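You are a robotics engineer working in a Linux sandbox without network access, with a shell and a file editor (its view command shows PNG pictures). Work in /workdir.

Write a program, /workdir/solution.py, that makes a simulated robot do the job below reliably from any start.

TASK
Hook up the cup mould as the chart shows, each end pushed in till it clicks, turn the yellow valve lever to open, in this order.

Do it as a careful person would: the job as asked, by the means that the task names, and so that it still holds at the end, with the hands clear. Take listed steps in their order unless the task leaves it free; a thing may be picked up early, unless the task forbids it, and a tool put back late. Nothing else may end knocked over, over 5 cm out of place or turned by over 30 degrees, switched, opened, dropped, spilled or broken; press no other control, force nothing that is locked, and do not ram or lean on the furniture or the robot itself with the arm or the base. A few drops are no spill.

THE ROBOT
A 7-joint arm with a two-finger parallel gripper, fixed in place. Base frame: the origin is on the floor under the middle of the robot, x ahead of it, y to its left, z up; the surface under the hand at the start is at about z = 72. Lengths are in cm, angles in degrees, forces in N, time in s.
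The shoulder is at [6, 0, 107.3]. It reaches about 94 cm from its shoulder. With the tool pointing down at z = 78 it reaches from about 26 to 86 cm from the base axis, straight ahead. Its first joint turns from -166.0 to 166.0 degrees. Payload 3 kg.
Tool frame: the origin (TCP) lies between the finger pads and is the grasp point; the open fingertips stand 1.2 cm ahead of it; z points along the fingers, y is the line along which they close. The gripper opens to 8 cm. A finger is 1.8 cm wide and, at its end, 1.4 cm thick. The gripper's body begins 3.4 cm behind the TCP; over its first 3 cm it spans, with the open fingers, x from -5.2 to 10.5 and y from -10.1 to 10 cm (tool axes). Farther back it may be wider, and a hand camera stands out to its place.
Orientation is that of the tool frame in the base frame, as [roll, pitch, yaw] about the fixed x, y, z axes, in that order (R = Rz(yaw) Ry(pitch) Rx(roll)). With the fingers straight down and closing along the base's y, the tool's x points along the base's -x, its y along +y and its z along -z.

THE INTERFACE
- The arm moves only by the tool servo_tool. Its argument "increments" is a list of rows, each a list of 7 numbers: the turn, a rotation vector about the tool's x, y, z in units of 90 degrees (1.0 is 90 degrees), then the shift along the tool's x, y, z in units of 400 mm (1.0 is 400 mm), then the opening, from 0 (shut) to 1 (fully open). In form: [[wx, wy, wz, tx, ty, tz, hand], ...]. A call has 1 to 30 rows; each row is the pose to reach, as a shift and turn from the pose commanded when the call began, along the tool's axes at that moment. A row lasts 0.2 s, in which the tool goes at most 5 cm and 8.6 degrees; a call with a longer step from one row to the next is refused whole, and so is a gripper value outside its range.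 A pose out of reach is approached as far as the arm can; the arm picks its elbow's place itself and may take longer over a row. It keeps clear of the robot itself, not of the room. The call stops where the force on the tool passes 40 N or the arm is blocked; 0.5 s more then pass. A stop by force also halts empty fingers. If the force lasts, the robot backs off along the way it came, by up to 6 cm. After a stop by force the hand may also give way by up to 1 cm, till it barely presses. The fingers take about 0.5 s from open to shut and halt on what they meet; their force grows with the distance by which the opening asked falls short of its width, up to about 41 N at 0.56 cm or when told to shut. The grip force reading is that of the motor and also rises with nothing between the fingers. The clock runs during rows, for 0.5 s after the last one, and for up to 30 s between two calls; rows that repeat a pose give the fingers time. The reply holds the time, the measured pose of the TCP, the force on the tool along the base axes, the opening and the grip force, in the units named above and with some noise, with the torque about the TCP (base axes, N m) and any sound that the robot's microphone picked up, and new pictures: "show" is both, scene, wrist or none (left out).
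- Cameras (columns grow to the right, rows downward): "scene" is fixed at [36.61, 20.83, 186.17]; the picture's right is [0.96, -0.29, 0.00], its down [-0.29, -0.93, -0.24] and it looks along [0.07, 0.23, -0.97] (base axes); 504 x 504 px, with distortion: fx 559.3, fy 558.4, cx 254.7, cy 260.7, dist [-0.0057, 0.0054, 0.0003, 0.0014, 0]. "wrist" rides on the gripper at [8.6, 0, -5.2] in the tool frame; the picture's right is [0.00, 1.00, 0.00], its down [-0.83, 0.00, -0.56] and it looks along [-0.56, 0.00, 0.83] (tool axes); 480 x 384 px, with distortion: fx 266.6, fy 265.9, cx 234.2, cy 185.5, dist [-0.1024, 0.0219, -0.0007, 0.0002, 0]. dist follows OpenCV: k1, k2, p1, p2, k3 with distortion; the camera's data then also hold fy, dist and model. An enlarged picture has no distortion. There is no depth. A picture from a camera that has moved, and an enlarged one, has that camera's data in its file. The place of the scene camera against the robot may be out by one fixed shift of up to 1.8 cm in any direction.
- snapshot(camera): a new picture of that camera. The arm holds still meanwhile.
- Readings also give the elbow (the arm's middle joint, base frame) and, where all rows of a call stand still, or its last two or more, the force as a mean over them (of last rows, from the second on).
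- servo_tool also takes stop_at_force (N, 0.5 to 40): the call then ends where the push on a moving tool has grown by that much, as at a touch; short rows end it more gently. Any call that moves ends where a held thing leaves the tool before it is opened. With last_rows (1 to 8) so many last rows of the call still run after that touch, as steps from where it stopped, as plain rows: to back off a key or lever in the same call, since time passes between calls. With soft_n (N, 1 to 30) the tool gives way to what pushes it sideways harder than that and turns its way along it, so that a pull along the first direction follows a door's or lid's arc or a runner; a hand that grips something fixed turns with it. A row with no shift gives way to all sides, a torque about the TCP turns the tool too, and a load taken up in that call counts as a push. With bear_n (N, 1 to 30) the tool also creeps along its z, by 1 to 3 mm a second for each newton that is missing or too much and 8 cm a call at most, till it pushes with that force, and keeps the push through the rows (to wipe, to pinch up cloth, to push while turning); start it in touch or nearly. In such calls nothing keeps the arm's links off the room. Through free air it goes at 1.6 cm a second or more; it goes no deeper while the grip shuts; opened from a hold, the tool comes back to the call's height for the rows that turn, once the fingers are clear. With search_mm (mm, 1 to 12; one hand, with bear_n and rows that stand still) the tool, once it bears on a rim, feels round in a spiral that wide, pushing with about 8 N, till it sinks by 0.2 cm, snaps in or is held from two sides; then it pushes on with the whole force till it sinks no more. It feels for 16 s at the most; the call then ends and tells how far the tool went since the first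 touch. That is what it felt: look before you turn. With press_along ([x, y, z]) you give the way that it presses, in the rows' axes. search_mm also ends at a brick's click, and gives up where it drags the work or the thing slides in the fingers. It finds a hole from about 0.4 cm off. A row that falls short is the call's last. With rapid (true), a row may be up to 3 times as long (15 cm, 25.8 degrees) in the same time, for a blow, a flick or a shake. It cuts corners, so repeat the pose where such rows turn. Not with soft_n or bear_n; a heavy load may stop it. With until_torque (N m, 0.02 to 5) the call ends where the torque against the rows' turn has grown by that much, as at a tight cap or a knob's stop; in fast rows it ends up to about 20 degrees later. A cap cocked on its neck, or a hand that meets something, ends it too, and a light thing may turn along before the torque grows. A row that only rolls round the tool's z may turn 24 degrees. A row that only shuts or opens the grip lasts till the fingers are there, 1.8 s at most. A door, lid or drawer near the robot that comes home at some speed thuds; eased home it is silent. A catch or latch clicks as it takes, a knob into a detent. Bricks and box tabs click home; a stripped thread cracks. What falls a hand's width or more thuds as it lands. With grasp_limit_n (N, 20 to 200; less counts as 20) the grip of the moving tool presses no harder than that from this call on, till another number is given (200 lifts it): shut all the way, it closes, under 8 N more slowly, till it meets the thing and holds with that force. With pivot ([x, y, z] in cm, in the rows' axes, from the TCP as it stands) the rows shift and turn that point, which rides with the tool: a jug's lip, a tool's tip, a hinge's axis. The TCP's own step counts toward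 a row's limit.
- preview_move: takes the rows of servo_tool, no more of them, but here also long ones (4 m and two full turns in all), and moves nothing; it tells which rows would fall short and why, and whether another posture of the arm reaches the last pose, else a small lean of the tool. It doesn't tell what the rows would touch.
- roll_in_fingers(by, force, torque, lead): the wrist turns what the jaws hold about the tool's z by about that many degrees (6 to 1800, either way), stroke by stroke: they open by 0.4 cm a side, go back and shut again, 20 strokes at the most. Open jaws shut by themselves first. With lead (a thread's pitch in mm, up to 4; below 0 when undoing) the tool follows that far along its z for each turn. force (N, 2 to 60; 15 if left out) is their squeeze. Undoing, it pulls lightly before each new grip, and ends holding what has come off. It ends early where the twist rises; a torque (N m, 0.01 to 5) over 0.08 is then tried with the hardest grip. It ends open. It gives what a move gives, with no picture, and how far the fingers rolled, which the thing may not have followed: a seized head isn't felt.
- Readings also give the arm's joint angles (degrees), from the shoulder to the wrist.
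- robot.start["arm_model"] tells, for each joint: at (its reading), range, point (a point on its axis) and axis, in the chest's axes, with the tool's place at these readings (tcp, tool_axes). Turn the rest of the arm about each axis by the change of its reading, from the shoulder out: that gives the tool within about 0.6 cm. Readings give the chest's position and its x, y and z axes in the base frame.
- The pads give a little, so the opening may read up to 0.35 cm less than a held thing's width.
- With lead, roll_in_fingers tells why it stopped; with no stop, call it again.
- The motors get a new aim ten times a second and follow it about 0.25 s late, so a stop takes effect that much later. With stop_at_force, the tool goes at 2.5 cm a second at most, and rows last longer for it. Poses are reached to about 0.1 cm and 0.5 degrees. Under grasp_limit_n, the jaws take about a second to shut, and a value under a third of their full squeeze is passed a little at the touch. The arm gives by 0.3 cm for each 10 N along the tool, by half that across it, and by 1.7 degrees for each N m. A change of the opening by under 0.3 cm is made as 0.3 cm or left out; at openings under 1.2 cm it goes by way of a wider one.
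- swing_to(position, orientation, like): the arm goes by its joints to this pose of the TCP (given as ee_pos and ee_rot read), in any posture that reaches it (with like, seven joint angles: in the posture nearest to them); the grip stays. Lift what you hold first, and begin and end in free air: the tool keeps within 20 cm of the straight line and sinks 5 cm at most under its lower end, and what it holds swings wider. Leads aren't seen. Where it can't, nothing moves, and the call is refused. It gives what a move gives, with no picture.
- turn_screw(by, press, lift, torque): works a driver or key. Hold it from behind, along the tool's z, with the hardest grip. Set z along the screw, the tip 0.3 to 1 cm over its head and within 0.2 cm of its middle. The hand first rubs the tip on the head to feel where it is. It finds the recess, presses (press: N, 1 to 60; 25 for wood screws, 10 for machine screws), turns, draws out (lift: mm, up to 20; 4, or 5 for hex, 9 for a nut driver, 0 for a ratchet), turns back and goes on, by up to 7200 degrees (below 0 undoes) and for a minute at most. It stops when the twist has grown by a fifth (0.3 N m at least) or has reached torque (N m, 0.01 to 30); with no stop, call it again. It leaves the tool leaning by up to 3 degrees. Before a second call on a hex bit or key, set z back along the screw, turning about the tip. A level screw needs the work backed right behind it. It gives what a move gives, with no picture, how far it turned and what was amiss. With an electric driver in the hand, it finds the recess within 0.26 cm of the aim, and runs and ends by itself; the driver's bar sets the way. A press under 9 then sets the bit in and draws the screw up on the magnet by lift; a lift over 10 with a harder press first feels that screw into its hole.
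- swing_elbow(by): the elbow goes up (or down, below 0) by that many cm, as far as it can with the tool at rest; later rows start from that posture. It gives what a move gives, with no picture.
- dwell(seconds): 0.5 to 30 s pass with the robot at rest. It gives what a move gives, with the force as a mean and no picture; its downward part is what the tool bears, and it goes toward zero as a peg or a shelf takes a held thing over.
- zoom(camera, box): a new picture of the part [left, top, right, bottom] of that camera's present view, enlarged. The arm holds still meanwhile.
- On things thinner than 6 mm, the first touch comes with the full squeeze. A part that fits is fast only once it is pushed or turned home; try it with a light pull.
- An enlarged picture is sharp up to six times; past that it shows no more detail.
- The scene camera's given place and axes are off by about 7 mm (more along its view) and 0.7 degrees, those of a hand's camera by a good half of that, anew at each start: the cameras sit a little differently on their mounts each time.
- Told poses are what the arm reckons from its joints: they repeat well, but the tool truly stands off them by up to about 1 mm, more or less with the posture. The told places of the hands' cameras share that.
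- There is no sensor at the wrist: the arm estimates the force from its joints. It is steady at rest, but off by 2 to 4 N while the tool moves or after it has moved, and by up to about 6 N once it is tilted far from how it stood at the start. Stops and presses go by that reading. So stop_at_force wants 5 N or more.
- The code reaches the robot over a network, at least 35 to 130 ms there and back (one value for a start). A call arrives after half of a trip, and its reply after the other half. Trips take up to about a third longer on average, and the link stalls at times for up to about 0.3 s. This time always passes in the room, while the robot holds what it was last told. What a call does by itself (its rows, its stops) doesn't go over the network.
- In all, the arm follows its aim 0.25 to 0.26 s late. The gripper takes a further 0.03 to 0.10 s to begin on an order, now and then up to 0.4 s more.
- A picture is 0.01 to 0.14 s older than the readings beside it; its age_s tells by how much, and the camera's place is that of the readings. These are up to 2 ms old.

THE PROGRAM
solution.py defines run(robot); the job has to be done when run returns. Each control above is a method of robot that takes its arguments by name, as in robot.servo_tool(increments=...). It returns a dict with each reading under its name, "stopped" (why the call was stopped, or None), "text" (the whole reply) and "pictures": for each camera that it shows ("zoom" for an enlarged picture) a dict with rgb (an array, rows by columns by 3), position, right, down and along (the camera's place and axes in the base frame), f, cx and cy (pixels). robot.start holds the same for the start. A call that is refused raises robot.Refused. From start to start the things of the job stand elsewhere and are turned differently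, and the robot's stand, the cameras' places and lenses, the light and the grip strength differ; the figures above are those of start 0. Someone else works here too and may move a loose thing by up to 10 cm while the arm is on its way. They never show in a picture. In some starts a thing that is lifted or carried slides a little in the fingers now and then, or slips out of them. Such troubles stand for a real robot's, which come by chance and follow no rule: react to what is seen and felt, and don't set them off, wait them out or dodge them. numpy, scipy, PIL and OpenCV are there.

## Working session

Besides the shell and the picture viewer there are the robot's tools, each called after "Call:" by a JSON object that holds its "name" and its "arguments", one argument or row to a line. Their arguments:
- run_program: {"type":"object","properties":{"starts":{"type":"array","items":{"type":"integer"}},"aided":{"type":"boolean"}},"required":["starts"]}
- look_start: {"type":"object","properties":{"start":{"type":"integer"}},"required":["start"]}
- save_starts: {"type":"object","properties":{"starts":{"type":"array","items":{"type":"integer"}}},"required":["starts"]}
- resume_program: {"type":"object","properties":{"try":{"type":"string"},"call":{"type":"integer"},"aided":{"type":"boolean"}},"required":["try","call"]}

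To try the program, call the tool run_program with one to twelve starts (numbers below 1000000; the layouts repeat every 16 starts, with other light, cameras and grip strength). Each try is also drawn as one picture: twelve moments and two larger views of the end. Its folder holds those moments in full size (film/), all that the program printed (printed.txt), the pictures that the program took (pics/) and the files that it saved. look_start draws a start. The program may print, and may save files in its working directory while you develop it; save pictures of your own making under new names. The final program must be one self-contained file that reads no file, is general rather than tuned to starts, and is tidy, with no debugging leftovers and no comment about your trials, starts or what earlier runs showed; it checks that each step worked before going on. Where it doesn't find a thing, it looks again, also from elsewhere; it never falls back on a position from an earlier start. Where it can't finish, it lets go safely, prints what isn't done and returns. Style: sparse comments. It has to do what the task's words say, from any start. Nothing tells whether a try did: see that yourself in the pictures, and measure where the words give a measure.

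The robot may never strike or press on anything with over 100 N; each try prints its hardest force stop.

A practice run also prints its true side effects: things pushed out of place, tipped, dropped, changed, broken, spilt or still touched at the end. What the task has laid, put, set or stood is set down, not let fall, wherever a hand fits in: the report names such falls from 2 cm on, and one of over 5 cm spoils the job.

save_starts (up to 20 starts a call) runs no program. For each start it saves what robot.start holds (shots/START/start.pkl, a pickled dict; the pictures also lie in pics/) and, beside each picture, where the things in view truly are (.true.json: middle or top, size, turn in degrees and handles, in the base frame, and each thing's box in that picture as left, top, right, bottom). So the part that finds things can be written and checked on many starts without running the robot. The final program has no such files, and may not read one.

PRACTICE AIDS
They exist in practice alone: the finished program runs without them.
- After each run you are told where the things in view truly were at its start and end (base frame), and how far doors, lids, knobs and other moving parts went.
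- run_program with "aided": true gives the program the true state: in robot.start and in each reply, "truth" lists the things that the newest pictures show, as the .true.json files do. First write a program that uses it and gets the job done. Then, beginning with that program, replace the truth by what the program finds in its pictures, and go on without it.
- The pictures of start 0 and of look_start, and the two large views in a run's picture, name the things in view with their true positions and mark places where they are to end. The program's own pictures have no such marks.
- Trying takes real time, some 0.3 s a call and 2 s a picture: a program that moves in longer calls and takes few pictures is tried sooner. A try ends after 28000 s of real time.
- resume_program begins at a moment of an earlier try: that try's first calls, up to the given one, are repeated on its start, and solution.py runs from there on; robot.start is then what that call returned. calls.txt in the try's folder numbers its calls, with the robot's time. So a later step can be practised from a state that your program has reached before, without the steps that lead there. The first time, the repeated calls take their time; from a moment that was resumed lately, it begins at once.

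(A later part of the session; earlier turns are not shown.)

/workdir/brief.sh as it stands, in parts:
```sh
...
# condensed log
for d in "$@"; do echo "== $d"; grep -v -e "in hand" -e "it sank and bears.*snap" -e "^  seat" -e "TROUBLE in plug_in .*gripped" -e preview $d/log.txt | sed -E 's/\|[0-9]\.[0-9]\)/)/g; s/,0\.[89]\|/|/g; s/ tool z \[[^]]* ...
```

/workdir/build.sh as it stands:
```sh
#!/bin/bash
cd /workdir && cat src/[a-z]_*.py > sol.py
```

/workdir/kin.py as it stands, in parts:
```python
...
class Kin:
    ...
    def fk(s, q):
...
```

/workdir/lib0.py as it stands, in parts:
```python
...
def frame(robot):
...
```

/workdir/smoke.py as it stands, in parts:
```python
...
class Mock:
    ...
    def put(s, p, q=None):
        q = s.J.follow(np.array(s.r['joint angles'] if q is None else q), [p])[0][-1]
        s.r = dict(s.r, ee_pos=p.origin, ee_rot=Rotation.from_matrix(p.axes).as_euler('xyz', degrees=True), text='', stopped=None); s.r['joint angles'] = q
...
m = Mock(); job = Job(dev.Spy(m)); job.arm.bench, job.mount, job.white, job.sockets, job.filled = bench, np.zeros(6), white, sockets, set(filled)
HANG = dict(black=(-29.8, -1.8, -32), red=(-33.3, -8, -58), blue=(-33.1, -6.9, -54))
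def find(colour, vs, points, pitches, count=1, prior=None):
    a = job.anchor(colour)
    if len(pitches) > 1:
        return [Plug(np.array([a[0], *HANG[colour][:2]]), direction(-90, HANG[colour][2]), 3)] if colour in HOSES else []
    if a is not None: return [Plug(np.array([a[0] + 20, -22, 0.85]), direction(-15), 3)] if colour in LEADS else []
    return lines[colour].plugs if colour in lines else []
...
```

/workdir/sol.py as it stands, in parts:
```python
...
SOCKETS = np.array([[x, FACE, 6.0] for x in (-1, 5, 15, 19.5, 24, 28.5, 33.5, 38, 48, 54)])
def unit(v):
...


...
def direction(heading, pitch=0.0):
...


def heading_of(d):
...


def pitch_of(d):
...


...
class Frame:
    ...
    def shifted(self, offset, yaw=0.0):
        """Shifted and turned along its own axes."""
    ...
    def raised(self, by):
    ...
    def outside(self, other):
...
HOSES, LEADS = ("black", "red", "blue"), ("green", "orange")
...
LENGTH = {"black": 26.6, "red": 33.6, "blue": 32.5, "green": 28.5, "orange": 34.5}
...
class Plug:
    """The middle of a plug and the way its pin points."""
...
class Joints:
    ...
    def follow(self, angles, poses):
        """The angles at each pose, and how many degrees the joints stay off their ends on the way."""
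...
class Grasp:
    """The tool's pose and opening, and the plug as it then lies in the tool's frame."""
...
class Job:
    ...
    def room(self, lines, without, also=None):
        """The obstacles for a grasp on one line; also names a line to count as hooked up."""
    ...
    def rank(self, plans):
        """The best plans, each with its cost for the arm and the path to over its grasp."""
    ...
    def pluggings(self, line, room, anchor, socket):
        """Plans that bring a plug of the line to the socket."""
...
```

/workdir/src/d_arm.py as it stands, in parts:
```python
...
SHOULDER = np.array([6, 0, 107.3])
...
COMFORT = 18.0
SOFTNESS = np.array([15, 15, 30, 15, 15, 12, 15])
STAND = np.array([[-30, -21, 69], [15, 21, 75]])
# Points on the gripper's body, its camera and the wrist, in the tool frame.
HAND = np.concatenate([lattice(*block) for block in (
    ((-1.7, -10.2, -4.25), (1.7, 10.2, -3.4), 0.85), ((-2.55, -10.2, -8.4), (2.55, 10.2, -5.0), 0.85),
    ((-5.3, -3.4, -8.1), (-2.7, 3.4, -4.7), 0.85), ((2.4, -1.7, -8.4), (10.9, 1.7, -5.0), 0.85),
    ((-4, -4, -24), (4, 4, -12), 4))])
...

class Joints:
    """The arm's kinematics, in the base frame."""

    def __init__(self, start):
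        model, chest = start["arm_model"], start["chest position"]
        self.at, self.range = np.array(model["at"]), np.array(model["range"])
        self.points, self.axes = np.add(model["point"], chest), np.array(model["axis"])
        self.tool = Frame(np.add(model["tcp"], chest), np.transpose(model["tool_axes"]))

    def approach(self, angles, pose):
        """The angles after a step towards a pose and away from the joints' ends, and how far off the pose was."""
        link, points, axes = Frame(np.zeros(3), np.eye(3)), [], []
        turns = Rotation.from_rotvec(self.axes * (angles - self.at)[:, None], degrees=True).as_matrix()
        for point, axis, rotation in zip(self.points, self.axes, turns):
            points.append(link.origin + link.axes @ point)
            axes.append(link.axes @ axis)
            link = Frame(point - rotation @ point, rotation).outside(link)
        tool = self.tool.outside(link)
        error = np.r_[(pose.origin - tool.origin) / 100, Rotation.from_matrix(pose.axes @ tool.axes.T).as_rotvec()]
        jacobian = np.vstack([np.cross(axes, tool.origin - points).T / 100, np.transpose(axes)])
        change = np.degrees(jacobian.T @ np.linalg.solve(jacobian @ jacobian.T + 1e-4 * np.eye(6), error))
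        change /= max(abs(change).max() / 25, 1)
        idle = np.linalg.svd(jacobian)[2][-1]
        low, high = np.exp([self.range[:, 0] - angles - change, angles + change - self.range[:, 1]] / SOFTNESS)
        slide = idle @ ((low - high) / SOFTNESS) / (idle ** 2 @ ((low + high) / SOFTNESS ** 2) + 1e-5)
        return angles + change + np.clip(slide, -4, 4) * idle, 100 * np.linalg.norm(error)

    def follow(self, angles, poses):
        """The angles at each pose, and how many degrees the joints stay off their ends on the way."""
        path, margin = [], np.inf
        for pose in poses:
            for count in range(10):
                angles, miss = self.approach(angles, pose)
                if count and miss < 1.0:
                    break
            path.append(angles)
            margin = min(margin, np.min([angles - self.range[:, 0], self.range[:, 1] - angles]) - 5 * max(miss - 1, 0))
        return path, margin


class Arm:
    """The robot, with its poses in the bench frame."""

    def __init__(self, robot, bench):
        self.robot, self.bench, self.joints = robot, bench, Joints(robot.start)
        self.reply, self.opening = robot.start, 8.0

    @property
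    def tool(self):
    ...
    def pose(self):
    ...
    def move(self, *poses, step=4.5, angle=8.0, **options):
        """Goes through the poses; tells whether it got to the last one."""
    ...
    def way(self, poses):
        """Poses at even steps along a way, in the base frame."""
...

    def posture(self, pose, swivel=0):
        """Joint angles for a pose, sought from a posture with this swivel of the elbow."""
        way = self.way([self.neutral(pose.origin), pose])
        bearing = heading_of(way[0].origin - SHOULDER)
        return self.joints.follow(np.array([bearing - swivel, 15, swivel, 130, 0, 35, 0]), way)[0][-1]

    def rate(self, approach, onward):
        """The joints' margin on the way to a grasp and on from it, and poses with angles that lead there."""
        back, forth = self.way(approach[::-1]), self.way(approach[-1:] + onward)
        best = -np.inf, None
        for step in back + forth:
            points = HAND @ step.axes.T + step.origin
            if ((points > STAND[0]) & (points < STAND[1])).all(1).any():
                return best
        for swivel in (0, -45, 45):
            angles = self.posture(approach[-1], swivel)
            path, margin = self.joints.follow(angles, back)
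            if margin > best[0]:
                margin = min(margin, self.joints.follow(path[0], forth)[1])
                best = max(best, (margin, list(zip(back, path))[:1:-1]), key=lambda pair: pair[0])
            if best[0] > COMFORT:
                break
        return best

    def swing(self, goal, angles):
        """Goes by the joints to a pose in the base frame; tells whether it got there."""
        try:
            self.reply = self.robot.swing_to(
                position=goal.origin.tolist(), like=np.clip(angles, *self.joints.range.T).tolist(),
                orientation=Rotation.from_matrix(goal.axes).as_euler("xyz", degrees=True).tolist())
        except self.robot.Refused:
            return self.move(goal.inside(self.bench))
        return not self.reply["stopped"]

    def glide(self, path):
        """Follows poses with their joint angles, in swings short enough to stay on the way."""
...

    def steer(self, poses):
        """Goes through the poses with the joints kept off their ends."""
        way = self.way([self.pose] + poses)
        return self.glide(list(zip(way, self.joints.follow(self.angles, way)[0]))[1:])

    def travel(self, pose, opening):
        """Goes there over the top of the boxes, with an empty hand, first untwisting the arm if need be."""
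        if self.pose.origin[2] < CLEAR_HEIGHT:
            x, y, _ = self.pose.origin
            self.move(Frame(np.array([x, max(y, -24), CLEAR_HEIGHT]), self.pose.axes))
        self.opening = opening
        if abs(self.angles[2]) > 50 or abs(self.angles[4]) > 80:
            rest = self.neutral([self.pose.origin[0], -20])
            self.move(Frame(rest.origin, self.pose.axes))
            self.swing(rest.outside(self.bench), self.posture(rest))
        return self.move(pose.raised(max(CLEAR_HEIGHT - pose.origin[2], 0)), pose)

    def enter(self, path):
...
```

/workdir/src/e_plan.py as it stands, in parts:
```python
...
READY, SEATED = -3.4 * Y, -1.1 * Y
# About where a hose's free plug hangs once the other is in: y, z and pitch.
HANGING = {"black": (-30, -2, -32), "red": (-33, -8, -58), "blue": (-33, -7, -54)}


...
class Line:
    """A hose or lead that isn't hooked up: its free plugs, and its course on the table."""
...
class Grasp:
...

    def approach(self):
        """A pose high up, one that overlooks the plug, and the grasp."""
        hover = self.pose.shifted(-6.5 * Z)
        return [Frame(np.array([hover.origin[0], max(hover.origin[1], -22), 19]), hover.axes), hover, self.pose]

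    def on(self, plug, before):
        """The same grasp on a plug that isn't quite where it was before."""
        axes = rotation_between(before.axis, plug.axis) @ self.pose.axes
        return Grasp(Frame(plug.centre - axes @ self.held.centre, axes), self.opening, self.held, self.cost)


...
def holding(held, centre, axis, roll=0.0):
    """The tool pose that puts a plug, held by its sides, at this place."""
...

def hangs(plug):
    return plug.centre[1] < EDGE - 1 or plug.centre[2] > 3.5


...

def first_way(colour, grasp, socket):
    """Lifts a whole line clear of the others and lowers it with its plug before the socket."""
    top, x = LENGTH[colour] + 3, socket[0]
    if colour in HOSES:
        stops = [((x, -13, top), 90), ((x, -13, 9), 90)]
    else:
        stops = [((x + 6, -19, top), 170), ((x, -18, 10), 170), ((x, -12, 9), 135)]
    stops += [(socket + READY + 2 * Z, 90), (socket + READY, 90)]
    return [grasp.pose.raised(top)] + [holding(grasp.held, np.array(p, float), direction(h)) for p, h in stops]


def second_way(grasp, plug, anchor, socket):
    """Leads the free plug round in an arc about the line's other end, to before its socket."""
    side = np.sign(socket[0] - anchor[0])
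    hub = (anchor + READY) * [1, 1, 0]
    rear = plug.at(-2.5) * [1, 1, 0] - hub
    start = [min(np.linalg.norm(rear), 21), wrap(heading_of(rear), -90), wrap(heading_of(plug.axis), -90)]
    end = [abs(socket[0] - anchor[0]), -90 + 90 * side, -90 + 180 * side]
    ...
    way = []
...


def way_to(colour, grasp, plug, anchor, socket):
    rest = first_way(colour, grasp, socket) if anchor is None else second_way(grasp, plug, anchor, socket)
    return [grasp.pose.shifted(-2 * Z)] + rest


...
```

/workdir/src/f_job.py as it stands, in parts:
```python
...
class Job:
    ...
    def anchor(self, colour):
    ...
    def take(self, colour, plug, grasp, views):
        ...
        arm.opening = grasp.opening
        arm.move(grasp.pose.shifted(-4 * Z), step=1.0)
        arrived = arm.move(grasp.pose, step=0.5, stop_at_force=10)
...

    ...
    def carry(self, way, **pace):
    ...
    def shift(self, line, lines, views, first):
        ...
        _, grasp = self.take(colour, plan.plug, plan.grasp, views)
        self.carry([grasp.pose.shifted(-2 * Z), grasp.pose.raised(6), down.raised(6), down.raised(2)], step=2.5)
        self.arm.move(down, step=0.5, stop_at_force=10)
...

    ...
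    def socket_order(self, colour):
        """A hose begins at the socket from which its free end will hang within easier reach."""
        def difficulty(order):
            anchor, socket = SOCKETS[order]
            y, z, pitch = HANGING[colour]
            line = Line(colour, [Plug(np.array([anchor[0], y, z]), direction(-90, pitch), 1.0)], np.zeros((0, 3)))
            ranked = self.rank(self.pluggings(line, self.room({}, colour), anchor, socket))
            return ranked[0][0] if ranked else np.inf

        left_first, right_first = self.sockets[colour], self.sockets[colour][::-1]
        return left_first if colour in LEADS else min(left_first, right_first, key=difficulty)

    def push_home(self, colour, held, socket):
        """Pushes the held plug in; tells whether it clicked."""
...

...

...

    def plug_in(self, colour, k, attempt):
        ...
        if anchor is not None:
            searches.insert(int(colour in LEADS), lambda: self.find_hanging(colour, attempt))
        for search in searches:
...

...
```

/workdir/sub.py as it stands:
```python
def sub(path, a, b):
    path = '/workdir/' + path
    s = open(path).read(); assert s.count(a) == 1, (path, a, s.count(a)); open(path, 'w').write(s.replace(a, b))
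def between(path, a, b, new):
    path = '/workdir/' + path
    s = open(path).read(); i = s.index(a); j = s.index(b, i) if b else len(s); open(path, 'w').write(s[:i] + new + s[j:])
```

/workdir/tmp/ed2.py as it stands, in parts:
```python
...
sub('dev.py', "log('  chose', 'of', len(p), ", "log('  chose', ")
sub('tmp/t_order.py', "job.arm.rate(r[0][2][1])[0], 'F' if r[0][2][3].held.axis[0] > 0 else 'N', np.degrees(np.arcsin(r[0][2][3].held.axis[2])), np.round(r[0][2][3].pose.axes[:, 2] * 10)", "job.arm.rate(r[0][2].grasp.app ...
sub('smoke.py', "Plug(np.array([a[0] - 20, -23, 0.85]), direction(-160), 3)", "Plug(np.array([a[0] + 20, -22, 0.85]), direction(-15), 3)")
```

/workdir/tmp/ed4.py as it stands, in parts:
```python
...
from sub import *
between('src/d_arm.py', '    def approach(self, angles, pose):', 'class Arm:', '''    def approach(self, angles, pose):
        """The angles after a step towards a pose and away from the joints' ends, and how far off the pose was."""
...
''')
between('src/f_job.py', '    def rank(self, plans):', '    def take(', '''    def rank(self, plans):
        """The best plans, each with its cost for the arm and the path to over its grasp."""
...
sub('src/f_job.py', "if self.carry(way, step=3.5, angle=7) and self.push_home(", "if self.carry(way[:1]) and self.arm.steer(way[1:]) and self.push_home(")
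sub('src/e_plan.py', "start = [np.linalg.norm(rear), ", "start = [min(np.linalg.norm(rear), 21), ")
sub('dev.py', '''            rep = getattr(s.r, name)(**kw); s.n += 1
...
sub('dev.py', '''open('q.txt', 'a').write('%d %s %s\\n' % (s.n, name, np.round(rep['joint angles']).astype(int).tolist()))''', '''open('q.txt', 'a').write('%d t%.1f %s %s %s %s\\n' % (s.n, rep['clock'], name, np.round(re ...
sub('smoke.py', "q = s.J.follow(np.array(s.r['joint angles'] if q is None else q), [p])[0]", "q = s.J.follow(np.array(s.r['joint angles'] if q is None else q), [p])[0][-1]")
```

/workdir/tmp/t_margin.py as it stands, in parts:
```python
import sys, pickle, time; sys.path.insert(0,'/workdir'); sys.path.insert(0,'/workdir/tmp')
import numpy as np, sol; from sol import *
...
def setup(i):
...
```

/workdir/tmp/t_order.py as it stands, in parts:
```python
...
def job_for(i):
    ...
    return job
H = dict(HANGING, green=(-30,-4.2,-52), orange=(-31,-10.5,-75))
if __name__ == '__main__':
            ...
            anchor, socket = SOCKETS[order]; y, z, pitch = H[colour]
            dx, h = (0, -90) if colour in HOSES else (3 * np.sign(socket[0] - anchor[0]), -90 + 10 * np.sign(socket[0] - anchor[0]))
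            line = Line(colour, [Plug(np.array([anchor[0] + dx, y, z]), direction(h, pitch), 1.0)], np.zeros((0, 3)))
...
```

View /workdir/runs/027_start8/film.png

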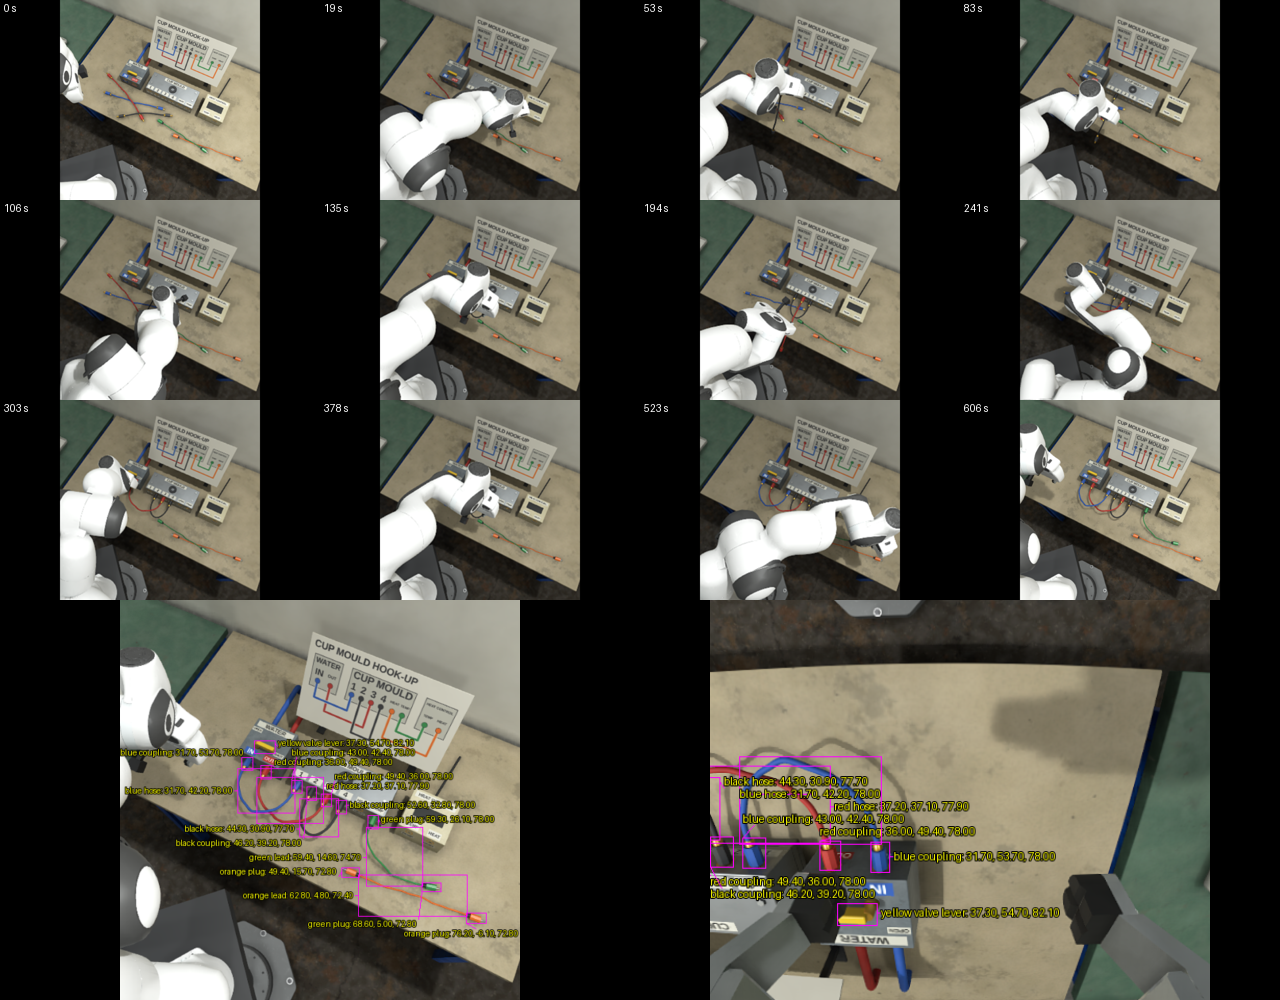

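```bash
cd /workdir && grep -h -A1 REFUSED runs/027_start3/log.txt | cut -c1-200; cat > tmp/t_self.py <<'EOF'
import sys, re, glob; sys.path.insert(0,'/workdir/tmp')
from t_margin import *
def feats(K, q):
    x, M, P, A = K.fk(np.radians(q)); out = []
    for d in (12, 20, 28):
        p = x - d * M[:, 2]; out.append(np.hypot(p[0] - 6, p[1]))
    P_ = HAND @ M.T + x
    return x, np.array(out), np.hypot(P[5][0]-6, P[5][1]), np.hypot(P_[:,0]-6, P_[:,1]).min(), np.maximum(STAND[0] - P_, P_ - STAND[1]).max(1).min()
for d in sys.argv[1:]:
    arm, K = setup(int(d.split('start')[1]) % 16)
    for l in open(d + '/log.txt'):
        if 'REFUSED swing' in l:
            q = eval(l[l.rindex('['):]); print('REF', np.array(q), *feats(K, q))
    acc = []
    for l in open(d + '/q.txt'):
        q = eval(l[l.index('['):l.index(']') + 1]); acc.append((feats(K, q), q, l.split()[2]))
    for k in (1, 2):
        for f, q, n in sorted(acc, key=lambda e: e[0][1][k])[:4]: print('ok', k, n, np.array(q), *f)
EOF
python tmp/t_self.py runs/027_start8 runs/027_start3 | sed -E 's/([0-9]\.[0-9])[0-9]+/\1/g; s/ +/ /g'
```

```text
   #57 REFUSED swing_to it found no way there; nothing moved [149.0, 56.0, -109.0, 140.0, 59.0, 67.0, -14.0]
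   #59 REFUSED swing_to it found no way there; nothing moved [151.0, 60.0, -107.0, 139.0, 64.0, 69.0, -24.0]
   #61 REFUSED swing_to it found no way there; nothing moved [152.0, 65.0, -106.0, 138.0, 68.0, 72.0, -34.0]
   #63 REFUSED swing_to it found no way there; nothing moved [151.0, 65.0, -99.0, 140.0, 74.0, 67.0, -36.0]
   #65 REFUSED swing_to it found no way there; nothing moved [149.0, 60.0, -90.0, 141.0, 78.0, 57.0, -38.0]
  #70 in hand [-0.08  0.   -0.12] [-0.01 -0.   -0.06] s0.81 fit ERR mm [-1  1 -2] deg 1 | prior ERR mm [0 1 0] deg 2
--
   #250 REFUSED swing_to it found no way there; nothing moved [142.0, 38.0, -32.0, 150.0, 15.0, -1.0, 64.0]
  chose cost 2.4 margin 19 q [142, 38, -33, 150, 6, -1, 71]
REF [ 34. 28. 7. 164. -155. 44. -16.] [26. 15. 70.] [20. 16. 13.] 22.2 9.7 0.3
REF [ 99. -70. -142. 158. -155. 26. -135.] [28. 13. 70.] [21. 18. 16.] 20.0 11.7 1.9
ok 1 servo_tool [ 29 27 10 165 -155 45 -19] [26. 15. 70.] [19. 16. 13.] 21.8 9.5 0.3
ok 1 servo_tool [ 106 -66 -141 157 -159 23 -124] [28. 13. 71.] [21. 18. 16.] 21.5 11.8 1.7
ok 1 servo_tool [ 108 -71 -143 154 -160 26 -123] [28. 14. 68.] [22. 19. 17.] 21.5 12.3 2.0
ok 1 swing_to [ 29 17 10 164 -151 35 -22] [29. 17. 75.] [23. 19. 16.] 24.7 12.7 3.1
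ok 2 servo_tool [ 29 27 10 165 -155 45 -19] [26. 15. 70.] [19. 16. 13.] 21.8 9.5 0.3
ok 2 swing_to [ 29 17 10 164 -151 35 -22] [29. 17. 75.] [23. 19. 16.] 24.7 12.7 3.1
ok 2 servo_tool [ 106 -66 -141 157 -159 23 -124] [28. 13. 71.] [21. 18. 16.] 21.5 11.8 1.7
ok 2 servo_tool [ 108 -71 -143 154 -160 26 -123] [28. 14. 68.] [22. 19. 17.] 21.5 12.3 2.0
REF [ 149. 56. -109. 140. 59. 67. -14.] [ 37. 34. 103.] [44. 43. 42.] 37.1 34.9 30.5
REF [ 151. 60. -107. 139. 64. 69. -24.] [ 35. 38. 102.] [45. 44. 42.] 37.9 35.2 30.0
REF [ 152. 65. -106. 138. 68. 72. -34.] [ 33. 40. 102.] [46. 44. 43.] 38.6 35.6 29.8
REF [151. 65. -99. 140. 74. 67. -36.] [33. 40. 97.] [46. 44. 43.] 38.9 35.8 24.8
REF [149. 60. -90. 141. 78. 57. -38.] [33. 41. 92.] [46. 44. 43.] 39.2 36.0 19.5
REF [142. 38. -32. 150. 15. -1. 64.] [ 3. 40. 72.] [40. 39. 39.] 30.7 29.8 8.7
ok 1 swing_to [ 33 60 -27 150 118 96 -187] [31. 11. 65.] [22. 22. 23.] 23.5 13.7 3.7
ok 1 servo_tool [ 33 60 -24 148 122 94 -186] [32. 13. 64.] [24. 22. 23.] 24.0 15.7 4.9
ok 1 servo_tool [ 34 60 -21 146 124 92 -185] [32. 15. 63.] [25. 23. 23.] 24.6 17.3 5.4
ok 1 servo_tool [ 34 61 -19 144 127 91 -184] [33. 17. 62.] [25. 23. 22.] 25.0 18.0 6.1
ok 2 swing_to [ 47 21 -26 160 133 35 -166] [35. 10. 74.] [26. 24. 22.] 27.0 17.3 7.8
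ok 2 servo_tool [ 47 26 -24 157 137 37 -166] [36. 11. 72.] [27. 24. 22.] 28.0 17.7 8.6
ok 2 servo_tool [ 34 61 -19 144 127 91 -184] [33. 17. 62.] [25. 23. 22.] 25.0 18.0 6.1
ok 2 servo_tool [ 34 61 -19 144 127 91 -184] [33. 17. 62.] [25. 23. 22.] 25.0 18.0 6.1
```

```bash
cd /workdir && cat > tmp/ed5.py <<'EOF'
import sys; sys.path.insert(0,'/workdir')
from sub import *
between('src/d_arm.py', '        idle = np.linalg', '        return angles + change + np', '''        idle = np.linalg.svd(jacobian)[2][-1]
        low, high = np.exp(np.array([self.range[:, 0] - angles - change, angles + change - self.range[:, 1]]) / 10)
        slide = idle @ ((low - high) / 10 - CENTRING * (angles + change)) / (idle ** 2 @ ((low + high) / 100 + CENTRING))
''')
sub('src/d_arm.py', 'SOFTNESS = np.array([15, 15, 30, 15, 15, 12, 15])\n', 'CENTRING = np.array([0, 0, 10, 0, 0.5, 0, 0]) * 1e-5\n')
between('src/d_arm.py', '        for step in back + forth:', '        for swivel in (0, -45', '''        if any(map(meets_body, back + forth)):
            return best
''')
sub('src/d_arm.py', 'class Joints:', '''def meets_body(pose):
    """Whether the hand or wrist would touch the robot's stand or its first link; the pose is in the base frame."""
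    points = HAND @ pose.axes.T + pose.origin
    wrist = pose.shifted(-28 * Z).origin - SHOULDER
    return np.hypot(*wrist[:2]) < 14.5 or ((points > STAND[0]) & (points < STAND[1])).all(1).any()


class Joints:''')
between('src/e_plan.py', '    def approach(self):', '    def on(self', '''    def back(self, by):
        """The pose drawn back, upwards as far as the jaws let it."""
        up = unit(self.pose.axes[2] * [1, 0, 1])
        return self.pose.shifted(by * unit(2 * up - Z))

    def approach(self):
        """A pose high up, one that overlooks the plug, and the grasp."""
        hover = self.back(5.9)
        return [Frame(np.array([hover.origin[0], max(hover.origin[1], -22), 19]), hover.axes), hover, self.pose]

''')
sub('src/d_arm.py', "list(zip(back, path))[:1:-1]", "list(zip(back, path))[:0:-1]")
sub('src/f_job.py', "arm.move(grasp.pose.shifted(-4 * Z), step=1.0)", "arm.move(grasp.back(3.5), step=1.0)")
sub('src/f_job.py', "self.carry([grasp.pose.shifted(-2 * Z), grasp.pose.raised(6),", "self.carry([grasp.back(2), grasp.pose.raised(6),")
between('src/e_plan.py', 'def first_way(', 'def second_way(', '''def first_way(colour, grasp, socket):
    """Lifts a whole line clear of the others and lowers it with its free end over the table's edge."""
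    top, x = LENGTH[colour] + 3, socket[0]
    stops = [(x, -17, top), (x, -17, 9), socket + READY + 2 * Z, socket + READY]
    return [grasp.pose.raised(top)] + [holding(grasp.held, np.array(stop, float), Y) for stop in stops]


''')
sub('src/e_plan.py', "return [grasp.pose.shifted(-2 * Z)] + rest", "return [grasp.back(2)] + rest")
sub('src/e_plan.py', '''# About where a hose's free plug hangs once the other is in: y, z and pitch.
HANGING = {"black": (-30, -2, -32), "red": (-33, -8, -58), "blue": (-33, -7, -54)}
''', '''# About where a line's free plug hangs once the other is in: y, z and pitch.
HANGING = {"black": (-30, -2, -32), "red": (-33, -8, -58), "blue": (-33, -7, -54),
           "green": (-30, -4, -52), "orange": (-31, -10.5, -72)}
''')
sub('src/e_plan.py', 'def hangs(plug):', '''def hanging(colour, anchor):
    y, z, pitch = HANGING[colour]
    return Plug(np.array([anchor[0], y, z]), direction(-90, pitch), 1.0)


def hangs(plug):''')
sub('src/f_job.py', '''            y, z, pitch = HANGING[colour]
            line = Line(colour, [Plug(np.array([anchor[0], y, z]), direction(-90, pitch), 1.0)], np.zeros((0, 3)))
''', '''            line = Line(colour, [hanging(colour, anchor)], np.zeros((0, 3)))
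''')
between('src/f_job.py', "        left_first, right_first =", "    def push_home", '''        return min(self.sockets[colour], self.sockets[colour][::-1], key=difficulty)

''')
sub('src/f_job.py', '"""A hose begins at', '"""A line begins at')
sub('src/f_job.py', "searches.insert(int(colour in LEADS), lambda", "searches.insert(0, lambda")
sub('tmp/t_order.py', "dx, h = (0, -90) if colour in HOSES else", "dx, h = (0, -90) if 1 else")
sub('tmp/t_order.py', "H = dict(HANGING, green=(-30,-4.2,-52), orange=(-31,-10.5,-75))", "H = HANGING")
sub('smoke.py', "HANG = dict(black=(-29.8, -1.8, -32), red=(-33.3, -8, -58), blue=(-33.1, -6.9, -54))", "HANG = HANGING")
sub('smoke.py', ", 3)] if colour in HOSES else []", ", 3)]")
EOF
python tmp/ed5.py && ./build.sh && python tmp/t_order.py 8 3 5 1 15
```

```text
layout 8 [ 19. -61.  35.]
   black  L: 8/15 c5.3 m9 F lean22 z[-2, 2, -10]           R: 7/14 c5.3 m9 N lean22 z[2, 2, -10]
   red    L: 0/45                                          R: 4/33 c7.7 m7 N lean30 z[3, 4, -9]
   blue   L: 1/41 c10.4 m3 F lean30 z[4, 3, -8]            R: 1/34 c8.6 m8 N lean36 z[4, 2, -9]
   green  L: 6/19 c0.0 m18 F lean22 z[0, 5, -9]            R: 3/10 c7.4 m5 N lean30 z[0, 4, -9]
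   orange L: 8/46 c2.6 m14 F lean22 z[-2, 8, -6]           R: 0/13 
   13.1s
layout 3 [ 29. -61.  35.]
   black  L: 3/15 c7.3 m5 F lean30 z[0, 0, -10]            R: 8/14 c5.3 m9 N lean22 z[2, 2, -10]
   red    L: 5/45 c8.2 m6 F lean30 z[3, 4, -9]             R: 0/34 
   blue   L: 8/41 c5.3 m13 F lean22 z[6, 4, -7]            R: 5/34 c3.4 m13 N lean30 z[0, 4, -9]
   green  L: 8/19 c4.0 m11 F lean22 z[-2, 5, -9]           R: 1/16 c10.6 m0 N lean36 z[0, 3, -10]
   orange L: 8/41 c5.7 m9 F lean22 z[-3, 7, -6]            R: 1/16 c6.2 m16 N lean12 z[8, 4, -3]
   17.1s
layout 5 [ 14. -66.  35.]
   black  L: 4/15 c0.7 m18 F lean22 z[-2, 2, -10]          R: 8/14 c0.7 m19 N lean22 z[2, 2, -10]
   red    L: 8/45 c3.0 m16 F lean22 z[-5, 5, -7]           R: 5/30 c3.4 m16 N lean22 z[6, 4, -7]
   blue   L: 8/41 c2.7 m18 F lean22 z[-6, 4, -7]           R: 8/34 c2.6 m15 N lean22 z[3, 5, -8]
   green  L: 3/21 c0.0 m20 F lean22 z[0, 5, -9]            R: 6/10 c1.0 m19 N lean30 z[0, 4, -9]
   orange L: 8/49 c1.5 m15 F lean22 z[0, 8, -6]            R: 0/13 
   19.2s
layout 1 [ 19. -79.  35.]
   black  L: 3/15 c0.0 m27 F lean22 z[0, 2, -10]           R: 3/14 c0.0 m30 N lean22 z[0, 2, -10]
   red    L: 8/45 c2.0 m27 F lean22 z[5, 5, -7]            R: 4/33 c1.9 m17 N lean22 z[3, 5, -8]
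   blue   L: 8/41 c1.3 m25 F lean22 z[3, 5, -8]            R: 3/34 c0.7 m20 N lean22 z[2, 5, -8]
   green  L: 7/19 c1.3 m21 F lean22 z[-3, 5, -8]           R: 8/16 c0.7 m23 N lean22 z[-2, 5, -9]
   orange L: 8/43 c1.9 m16 F lean22 z[-2, 8, -6]           R: 4/19 c5.2 m30 N lean12 z[8, 4, -3]
   13.4s
layout 15 [ 34. -71.  35.]
   black  L: 4/15 c0.0 m21 F lean22 z[0, 2, -10]           R: 4/14 c0.7 m26 N lean22 z[2, 2, -10]
   red    L: 8/45 c1.7 m20 F lean30 z[2, 5, -9]            R: 5/34 c0.7 m18 N lean22 z[2, 6, -8]
   blue   L: 6/41 c0.7 m20 F lean22 z[2, 5, -8]            R: 3/34 c0.0 m20 N lean22 z[0, 5, -8]
   green  L: 3/19 c0.7 m20 F lean22 z[-2, 5, -9]           R: 5/16 c3.6 m14 N lean22 z[3, 5, -8]
   orange L: 7/40 c2.0 m23 F lean22 z[-5, 6, -6]           R: 3/22 c4.6 m25 N lean12 z[7, 5, -4]
   12.0s
```

```bash
cd /workdir && cat > tmp/t_scan.py <<'EOF'
import sys; sys.path.insert(0,'/workdir/tmp')
from t_order import *
def run(label):
    out = []
    for i, colour, order in ((8,'black',[3,5]),(8,'red',[4,1]),(8,'blue',[0,2]),(3,'black',[3,5]),(3,'red',[1,4]),(3,'blue',[0,2]),(3,'orange',[6,9])):
        job = job_for(i); anchor, socket = SOCKETS[order]
        r = job.rank(job.pluggings(Line(colour, [hanging(colour, anchor)], np.zeros((0, 3))), job.room({}, colour), anchor, socket))
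        if not r: out.append('-'); continue
        p = r[0][2]; arm = job.arm
        q = np.array(arm.joints.follow(r[0][1][-1][1], arm.way([p.grasp.pose] + p.way))[0] + [e[1] for e in r[0][1]])
        m = np.minimum(q - arm.joints.range[:, 0], arm.joints.range[:, 1] - q).min(0)
        out.append('c%.1f m%.0f j%d l%.0f q3:%.0f' % (r[0][0], m.min(), m.argmin() + 1, pitch_of(p.grasp.held.axis), abs(q[:, 2]).max()))
    print(label, ' | '.join(out), flush=True)
def back(k):
    def f(self, by):
        up = unit(self.pose.axes[2] * [1, 0, 1]); return self.pose.shifted(by * unit(k * up - Z))
    return f
for c, k in ((10, 0), (3, 2), (3, 0.7), (1, 0.7)):
    sol.CENTRING = np.array([0, 0, c, 0, 0.2, 0, 0]) * 1e-5; Grasp.back = back(k); run((c, k))
EOF
python tmp/t_scan.py
```

```text
(10, 0) c5.4 m9 j4 l22 q3:42 | c8.2 m8 j4 l30 q3:25 | c10.6 m6 j6 l30 q3:53 | c7.4 m5 j6 l30 q3:43 | c8.2 m6 j6 l30 q3:67 | c5.4 m11 j6 l30 q3:61 | c6.0 m9 j4 l22 q3:59
(3, 2) c5.3 m9 j4 l22 q3:48 | c7.6 m7 j5 l30 q3:52 | c10.8 m11 j7 l22 q3:55 | c9.2 m2 j6 l30 q3:68 | c9.8 m10 j7 l12 q3:50 | c4.1 m15 j1 l22 q3:42 | c5.7 m9 j4 l22 q3:57
(3, 0.7) c5.3 m9 j4 l22 q3:48 | c7.6 m7 j5 l30 q3:52 | c10.8 m10 j7 l22 q3:55 | c9.2 m2 j6 l30 q3:68 | c9.8 m10 j7 l12 q3:49 | c4.4 m15 j1 l22 q3:41 | c5.8 m9 j4 l22 q3:60
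(1, 0.7) c3.8 m14 j4 l36 q3:101 | c7.6 m7 j5 l30 q3:55 | c4.2 m16 j4 l36 q3:53 | c2.6 m16 j4 l36 q3:98 | c3.6 m17 j1 l36 q3:61 | c2.4 m23 j1 l36 q3:50 | c5.8 m9 j4 l22 q3:57
```

```bash
cd /workdir && awk '$1>=46 && $1<=70' runs/027_start3/q.txt; sed -n '56,58p' runs/027_start3/calls.txt
```

```text
46 t74.5 servo_tool [47, 26, -24, 141, 16, 16, 74]  [50.62, 14.42, 77.57]
47 t77.1 servo_tool [41, 32, -17, 139, 20, 11, 71]  [50.85, 14.08, 73.6]
48 t78.5 servo_tool [41, 32, -17, 139, 20, 11, 71]  [50.85, 14.08, 73.61]
49 t79.5 servo_tool [44, 29, -21, 140, 18, 13, 72]  [50.76, 14.3, 75.51]
50 t80.9 swing_to [62, 23, -38, 142, 22, 21, 69] [1, 0, -1, 0, 1, 0, -1] [50.72, 14.33, 81.0]
51 t82.2 swing_to [78, 16, -56, 143, 16, 28, 73] [1, 1, -1, 0, 2, 0, -1] [50.81, 14.21, 86.6]
52 t83.8 swing_to [104, 8, -84, 143, 5, 36, 80] [0, 0, 0, 0, 0, 0, 0] [50.83, 14.2, 92.12]
53 t85.2 swing_to [124, 21, -105, 140, 20, 47, 68] [3, -3, -3, 0, -4, -1, 3] [50.84, 14.1, 97.63]
54 t86.4 swing_to [131, 36, -112, 138, 34, 60, 49] [2, -2, -1, 0, -2, -1, 1] [48.84, 17.06, 103.11]
55 t87.8 swing_to [138, 43, -112, 140, 42, 62, 27] [1, -2, -1, 0, -1, -1, 1] [44.91, 22.76, 102.88]
56 t89.1 swing_to [145, 49, -111, 141, 51, 64, 6] [0, -1, 0, 0, -1, -1, 0] [40.87, 28.51, 102.69]
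58 t90.8 servo_tool [156, 44, -112, 142, 49, 58, -8]  [36.93, 34.27, 102.62]
60 t92.1 servo_tool [159, 43, -110, 141, 50, 55, -16]  [34.87, 37.25, 102.51]
62 t93.4 servo_tool [161, 43, -108, 140, 51, 53, -24]  [32.97, 40.04, 102.36]
64 t94.7 servo_tool [156, 40, -99, 142, 55, 46, -26]  [32.91, 40.01, 97.28]
66 t96.1 servo_tool [148, 37, -87, 143, 60, 38, -30]  [32.97, 40.02, 92.11]
67 t97.3 swing_to [142, 51, -79, 141, 79, 45, -39] [1, 3, -1, 0, 2, 3, -1] [32.91, 40.08, 86.99]
68 t98.5 swing_to [128, 51, -65, 134, 83, 38, -42] [-1, -1, 1, 0, -1, -1, 0] [35.05, 42.24, 81.33]
69 t99.8 swing_to [111, 44, -49, 128, 75, 27, -40] [3, 3, -3, 0, 3, 3, -1] [37.18, 44.37, 78.82]
56 89.1 s swing_to
57 90.8 s servo_tool
58 92.1 s servo_tool
```

```bash
cd /workdir && cat > tmp/ed6.py <<'EOF'
import sys; sys.path.insert(0,'/workdir')
from sub import *
between('src/d_arm.py', '        low, high = np.exp', '    def follow(', '''        angles = angles + change
        low, high = np.exp(np.array([self.range[:, 0] - angles, angles - self.range[:, 1]]) / SOFTNESS)
        pull, stiffness = (low - high) / SOFTNESS - CENTRING * angles, (low + high) / SOFTNESS ** 2 + CENTRING
        return angles + np.clip(idle @ pull / (idle ** 2 @ stiffness), -8, 8) * idle, 100 * np.linalg.norm(error)

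''')
sub('src/d_arm.py', 'CENTRING = np.array([0, 0, 10, 0, 0.5, 0, 0]) * 1e-5\n', 'SOFTNESS, CENTRING = 8.0, np.array([0, 0, 15, 0, 1, 0, 0]) * 1e-6\n')
sub('src/d_arm.py', "if count and miss < 1.0:", "if count > 1 and miss < 1.0:")
sub('src/e_plan.py', "unit(2 * up - Z)", "unit(up - Z)")
EOF
python tmp/ed6.py && ./build.sh && cat > tmp/t_scan2.py <<'EOF'
import sys; sys.path.insert(0,'/workdir/tmp')
from t_order import *
exec(open('tmp/t_scan.py').read().split('def back')[0].split('\n', 2)[2])
def firsts():
    out = []
    for i in (3, 8, 5):
        job = job_for(i); arm = job.arm
        for colour, c, h, k in (('black', (50, -19.4, 0.8), -21, 3), ('black', (6.7, -22.6, 0.9), -147, 3), ('red', (-12, -9.4, 0.85), 171, 1), ('orange', (28.5, -20.8, 0.85), -161, 6), ('green', (66, -7.4, 0.85), 0, 7)):
            line = Line(colour, [Plug(np.array(c), direction(h), 1.0)], np.zeros((0, 3)))
            r = job.rank(job.pluggings(line, job.room({}, colour), None, SOCKETS[k]))
            if not r: out.append('-'); continue
            p = r[0][2]
            q = np.array([e[1] for e in r[0][1]] + arm.joints.follow(r[0][1][-1][1], arm.way([p.grasp.pose] + p.way))[0])
            m = np.minimum(q - arm.joints.range[:, 0], arm.joints.range[:, 1] - q).min(0)
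            out.append('m%.0f/%.0f/%.0f' % (m.min(), abs(q[:, 2]).max(), abs(np.diff(q, axis=0)).max()))
    print('   ', ' '.join(out))
for s, c in ((8, 15), (8, 30), (10, 15)):
    sol.SOFTNESS, sol.CENTRING = s, np.array([0, 0, c, 0, 1, 0, 0]) * 1e-6; run((s, c)); firsts()
EOF
python tmp/t_scan2.py
```

```text
(8, 15) c3.4 m16 j4 l42 q3:95 | c10.1 m1 j1 l36 q3:141 | c5.6 m12 j1 l22 q3:52 | c7.4 m5 j6 l30 q3:102 | c7.0 m9 j1 l22 q3:52 | c4.3 m15 j1 l22 q3:42 | c7.2 m9 j4 l22 q3:49
    m25/34/17 m19/19/27 m29/12/22 m17/22/19 m19/16/25 m16/43/18 m16/23/17 m21/20/28 m22/20/28 m25/15/26 m26/30/22 m26/16/22 m27/14/23 m34/11/20 m32/9/17
(8, 30) c4.9 m9 j4 l22 q3:53 | c7.6 m8 j5 l30 q3:48 | c5.5 m12 j1 l22 q3:52 | c7.9 m4 j6 l30 q3:102 | c7.0 m9 j1 l22 q3:51 | c4.2 m15 j7 l22 q3:41 | c6.3 m9 j4 l22 q3:44
    m25/20/17 m19/16/28 m29/8/19 m17/13/20 m19/17/26 m16/32/16 m16/13/17 m21/13/27 m22/12/27 m25/9/24 m26/24/18 m26/8/18 m27/7/20 m34/8/18 m32/5/14
(10, 15) c2.5 m17 j4 l36 q3:122 | c9.4 m0 j1 l22 q3:151 | c4.6 m17 j4 l42 q3:57 | c2.5 m18 j4 l36 q3:96 | c3.8 m19 j4 l36 q3:46 | c2.4 m24 j6 l36 q3:39 | c5.8 m9 j4 l22 q3:79
    m18/40/17 m19/26/24 m29/16/23 m17/32/26 m18/27/19 m18/111/21 m16/31/23 m21/21/26 m22/24/26 m25/27/26 m26/42/24 m26/25/24 m27/26/24 m34/18/22 m32/16/20
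```

```bash
cd /workdir && cat > tmp/ed7.py <<'EOF'
import sys; sys.path.insert(0,'/workdir')
from sub import *
between('src/d_arm.py', '    def approach(self, angles, pose):', 'class Arm:', '''    def solve(self, angles, pose, rounds):
        """Moves each row of joint angles to the pose; also tells which of them got there."""
        for _ in range(rounds):
            vectors = self.axes * np.radians(angles - self.at)[..., None]
            turns = Rotation.from_rotvec(vectors.reshape(-1, 3)).as_matrix().reshape(-1, 7, 3, 3)
            shift, link, points, axes = 0.0, np.tile(np.eye(3), (len(angles), 1, 1)), [], []
            for k in range(7):
                points.append(shift + link @ self.points[k])
                axes.append(link @ self.axes[k])
                link = link @ turns[:, k]
                shift = points[k] - link @ self.points[k]
            tip = shift + link @ self.tool.origin
            twist = Rotation.from_matrix(pose.axes @ self.tool.axes.T @ link.transpose(0, 2, 1)).as_rotvec()
            error = np.c_[(pose.origin - tip) / 100, twist][..., None]
            jacobian = np.dstack([np.cross(axes, tip - points) / 100, axes]).transpose(1, 2, 0)
            back = jacobian.transpose(0, 2, 1)
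            change = np.degrees(back @ np.linalg.solve(jacobian @ back + 1e-4 * np.eye(6), error))[..., 0]
            angles = angles + change / np.maximum(abs(change).max(1, keepdims=True) / 30, 1)
        return angles, np.linalg.norm(error, axis=(1, 2)) < 0.01

    def margins(self, angles):
        return np.minimum(angles - self.range[:, 0], self.range[:, 1] - angles)

    def postures(self, pose):
        """Various joint angles for a pose, with the elbow more or less up."""
        bearing = heading_of(pose.origin - SHOULDER)
        seeds = [[bearing - swivel, 15, swivel, 135, wrist, 30, roll]
                 for swivel in range(-60, 61, 20) for wrist in (-120, -60, 0, 60, 120) for roll in (-150, -45, 60)]
        angles, solved = self.solve(np.array(seeds), pose, 12)
        return angles[solved]

    def route(self, starts, poses):
        """Joint angles along the poses that keep off the joints' ends (a beam search), or None."""
        paths, costs = np.array(starts, float)[:, None], np.zeros(len(starts))
        for pose in poses:
            paths, costs = np.repeat(paths, len(NUDGES), 0), np.repeat(costs, len(NUDGES))
            if not len(paths):
                break
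            angles, solved = self.solve(paths[:, -1] + np.resize(NUDGES, paths[:, -1].shape), pose, 3)
            margins, motion = self.margins(angles), abs(angles - paths[:, -1]).max(1)
            costs += np.exp(-margins.clip(0) / 8).sum(1) + (angles[:, 2] / 200) ** 2 + (motion / 100) ** 2
            order = np.argsort(costs)
            order = order[(solved & (margins.min(1) > 1.5) & (motion < 40))[order]]
            keep = order[np.sort(np.unique(angles[order, ::2] // 20, axis=0, return_index=True)[1])[:30]]
            paths, costs = np.concatenate([paths[keep], angles[keep, None]], 1), costs[keep]
        return paths[0, 1:] if len(paths) else None


''')
between('src/d_arm.py', 'SOFTNESS, CENTRING', 'STAND =', '''NUDGES = np.array([[0] * 7] + [[a, 0, -a, 0, b, 0, -b] for a, b in ((14, 0), (-14, 0), (0, 14), (0, -14))])
''')
between('src/d_arm.py', '    def posture(self', '    def swing(self', '''    def rate(self, approach, onward):
        """The joints' margin on the way to a grasp and on from it, and poses with angles that lead to over it."""
        way, count = self.way(approach + onward), len(self.way(approach[:-1]))
        angles = None if any(map(meets_body, way)) else self.joints.route(self.joints.postures(way[0]), way)
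        return (0, None) if angles is None else (self.joints.margins(angles).min(), list(zip(way, angles))[:count])

''')
between('src/d_arm.py', '    def steer(self', '    def travel(self', '''    def steer(self, poses):
        """Goes through the poses with the joints kept off their ends."""
        way = self.way([self.pose] + poses)[1:]
        angles = self.joints.route([self.angles], way)
        return self.move(*poses) if angles is None else self.glide(list(zip(way, angles)))

''')
sub('src/d_arm.py', '''            self.move(Frame(rest.origin, self.pose.axes))
            self.swing(rest.outside(self.bench), self.posture(rest))
''', '''            self.move(Frame(rest.origin, self.pose.axes))
            rest = rest.outside(self.bench)
            self.swing(rest, np.array([heading_of(rest.origin - SHOULDER), 0, 0, 135, 0, 45, 0]))
''')
sub('smoke.py', "q = s.J.follow(np.array(s.r['joint angles'] if q is None else q), [p])[0][-1]", "q = s.J.solve(np.array([s.r['joint angles'] if q is None else q], float), p, 5)[0][0]")
EOF
python tmp/ed7.py && ./build.sh && cat > tmp/t_scan3.py <<'EOF'
import sys; sys.path.insert(0,'/workdir/tmp')
from t_order import *
def show(job, r):
    if not r: return '-'
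    p = r[0][2]; arm = job.arm; way = arm.way(p.grasp.approach() + p.way)
    q = arm.joints.route(arm.joints.postures(way[0]), way); m = arm.joints.margins(q).min(0)
    return 'c%.1f m%.0f j%d l%.0f q3:%.0f d%.0f' % (r[0][0], m.min(), m.argmin() + 1, pitch_of(p.grasp.held.axis), abs(q[:, 2]).max(), abs(np.diff(q, axis=0)).max())
out = []; t = time.time()
for i, colour, order in ((8,'black',[3,5]),(8,'red',[4,1]),(8,'red',[1,4]),(8,'blue',[0,2]),(3,'black',[3,5]),(3,'red',[1,4]),(3,'blue',[0,2]),(3,'orange',[6,9])):
    job = job_for(i); anchor, socket = SOCKETS[order]
    out.append(show(job, job.rank(job.pluggings(Line(colour, [hanging(colour, anchor)], np.zeros((0, 3))), job.room({}, colour), anchor, socket))))
print(' | '.join(out), time.time() - t); t = time.time()
for i in (3, 8):
    job = job_for(i); out = []
    for colour, c, h, k in (('black', (50, -19.4, 0.8), -21, 3), ('black', (6.7, -22.6, 0.9), -147, 3), ('red', (-12, -9.4, 0.85), 171, 1), ('orange', (28.5, -20.8, 0.85), -161, 6), ('green', (66, -7.4, 0.85), 0, 7)):
        line = Line(colour, [Plug(np.array(c), direction(h), 1.0)], np.zeros((0, 3)))
        out.append(show(job, job.rank(job.pluggings(line, job.room({}, colour), None, SOCKETS[k]))))
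    print(' | '.join(out), time.time() - t)
EOF
OMP_NUM_THREADS=1 python tmp/t_scan3.py
```

```text
c5.1 m9 j4 l22 q3:76 d39 | c4.8 m11 j2 l22 q3:82 d23 | c7.4 m11 j4 l42 q3:58 d33 | c4.2 m16 j4 l30 q3:49 d35 | c4.7 m12 j4 l30 q3:49 d40 | c3.2 m18 j4 l36 q3:49 d39 | c2.3 m19 j7 l30 q3:41 d37 | c5.1 m13 j4 l22 q3:79 d31 14.516329288482666
c5.8 m16 j7 l12 q3:48 d17 | c3.9 m19 j4 l12 q3:4 d13 | c3.2 m29 j4 l12 q3:7 d12 | c3.6 m17 j4 l12 q3:8 d12 | c4.1 m19 j4 l12 q3:7 d13 2.1185519695281982
c5.6 m16 j4 l12 q3:26 d14 | c4.7 m16 j4 l12 q3:11 d12 | c3.2 m21 j4 l12 q3:10 d12 | c3.1 m22 j4 l12 q3:9 d12 | c4.1 m25 j4 l12 q3:5 d11 4.6972267627716064
```

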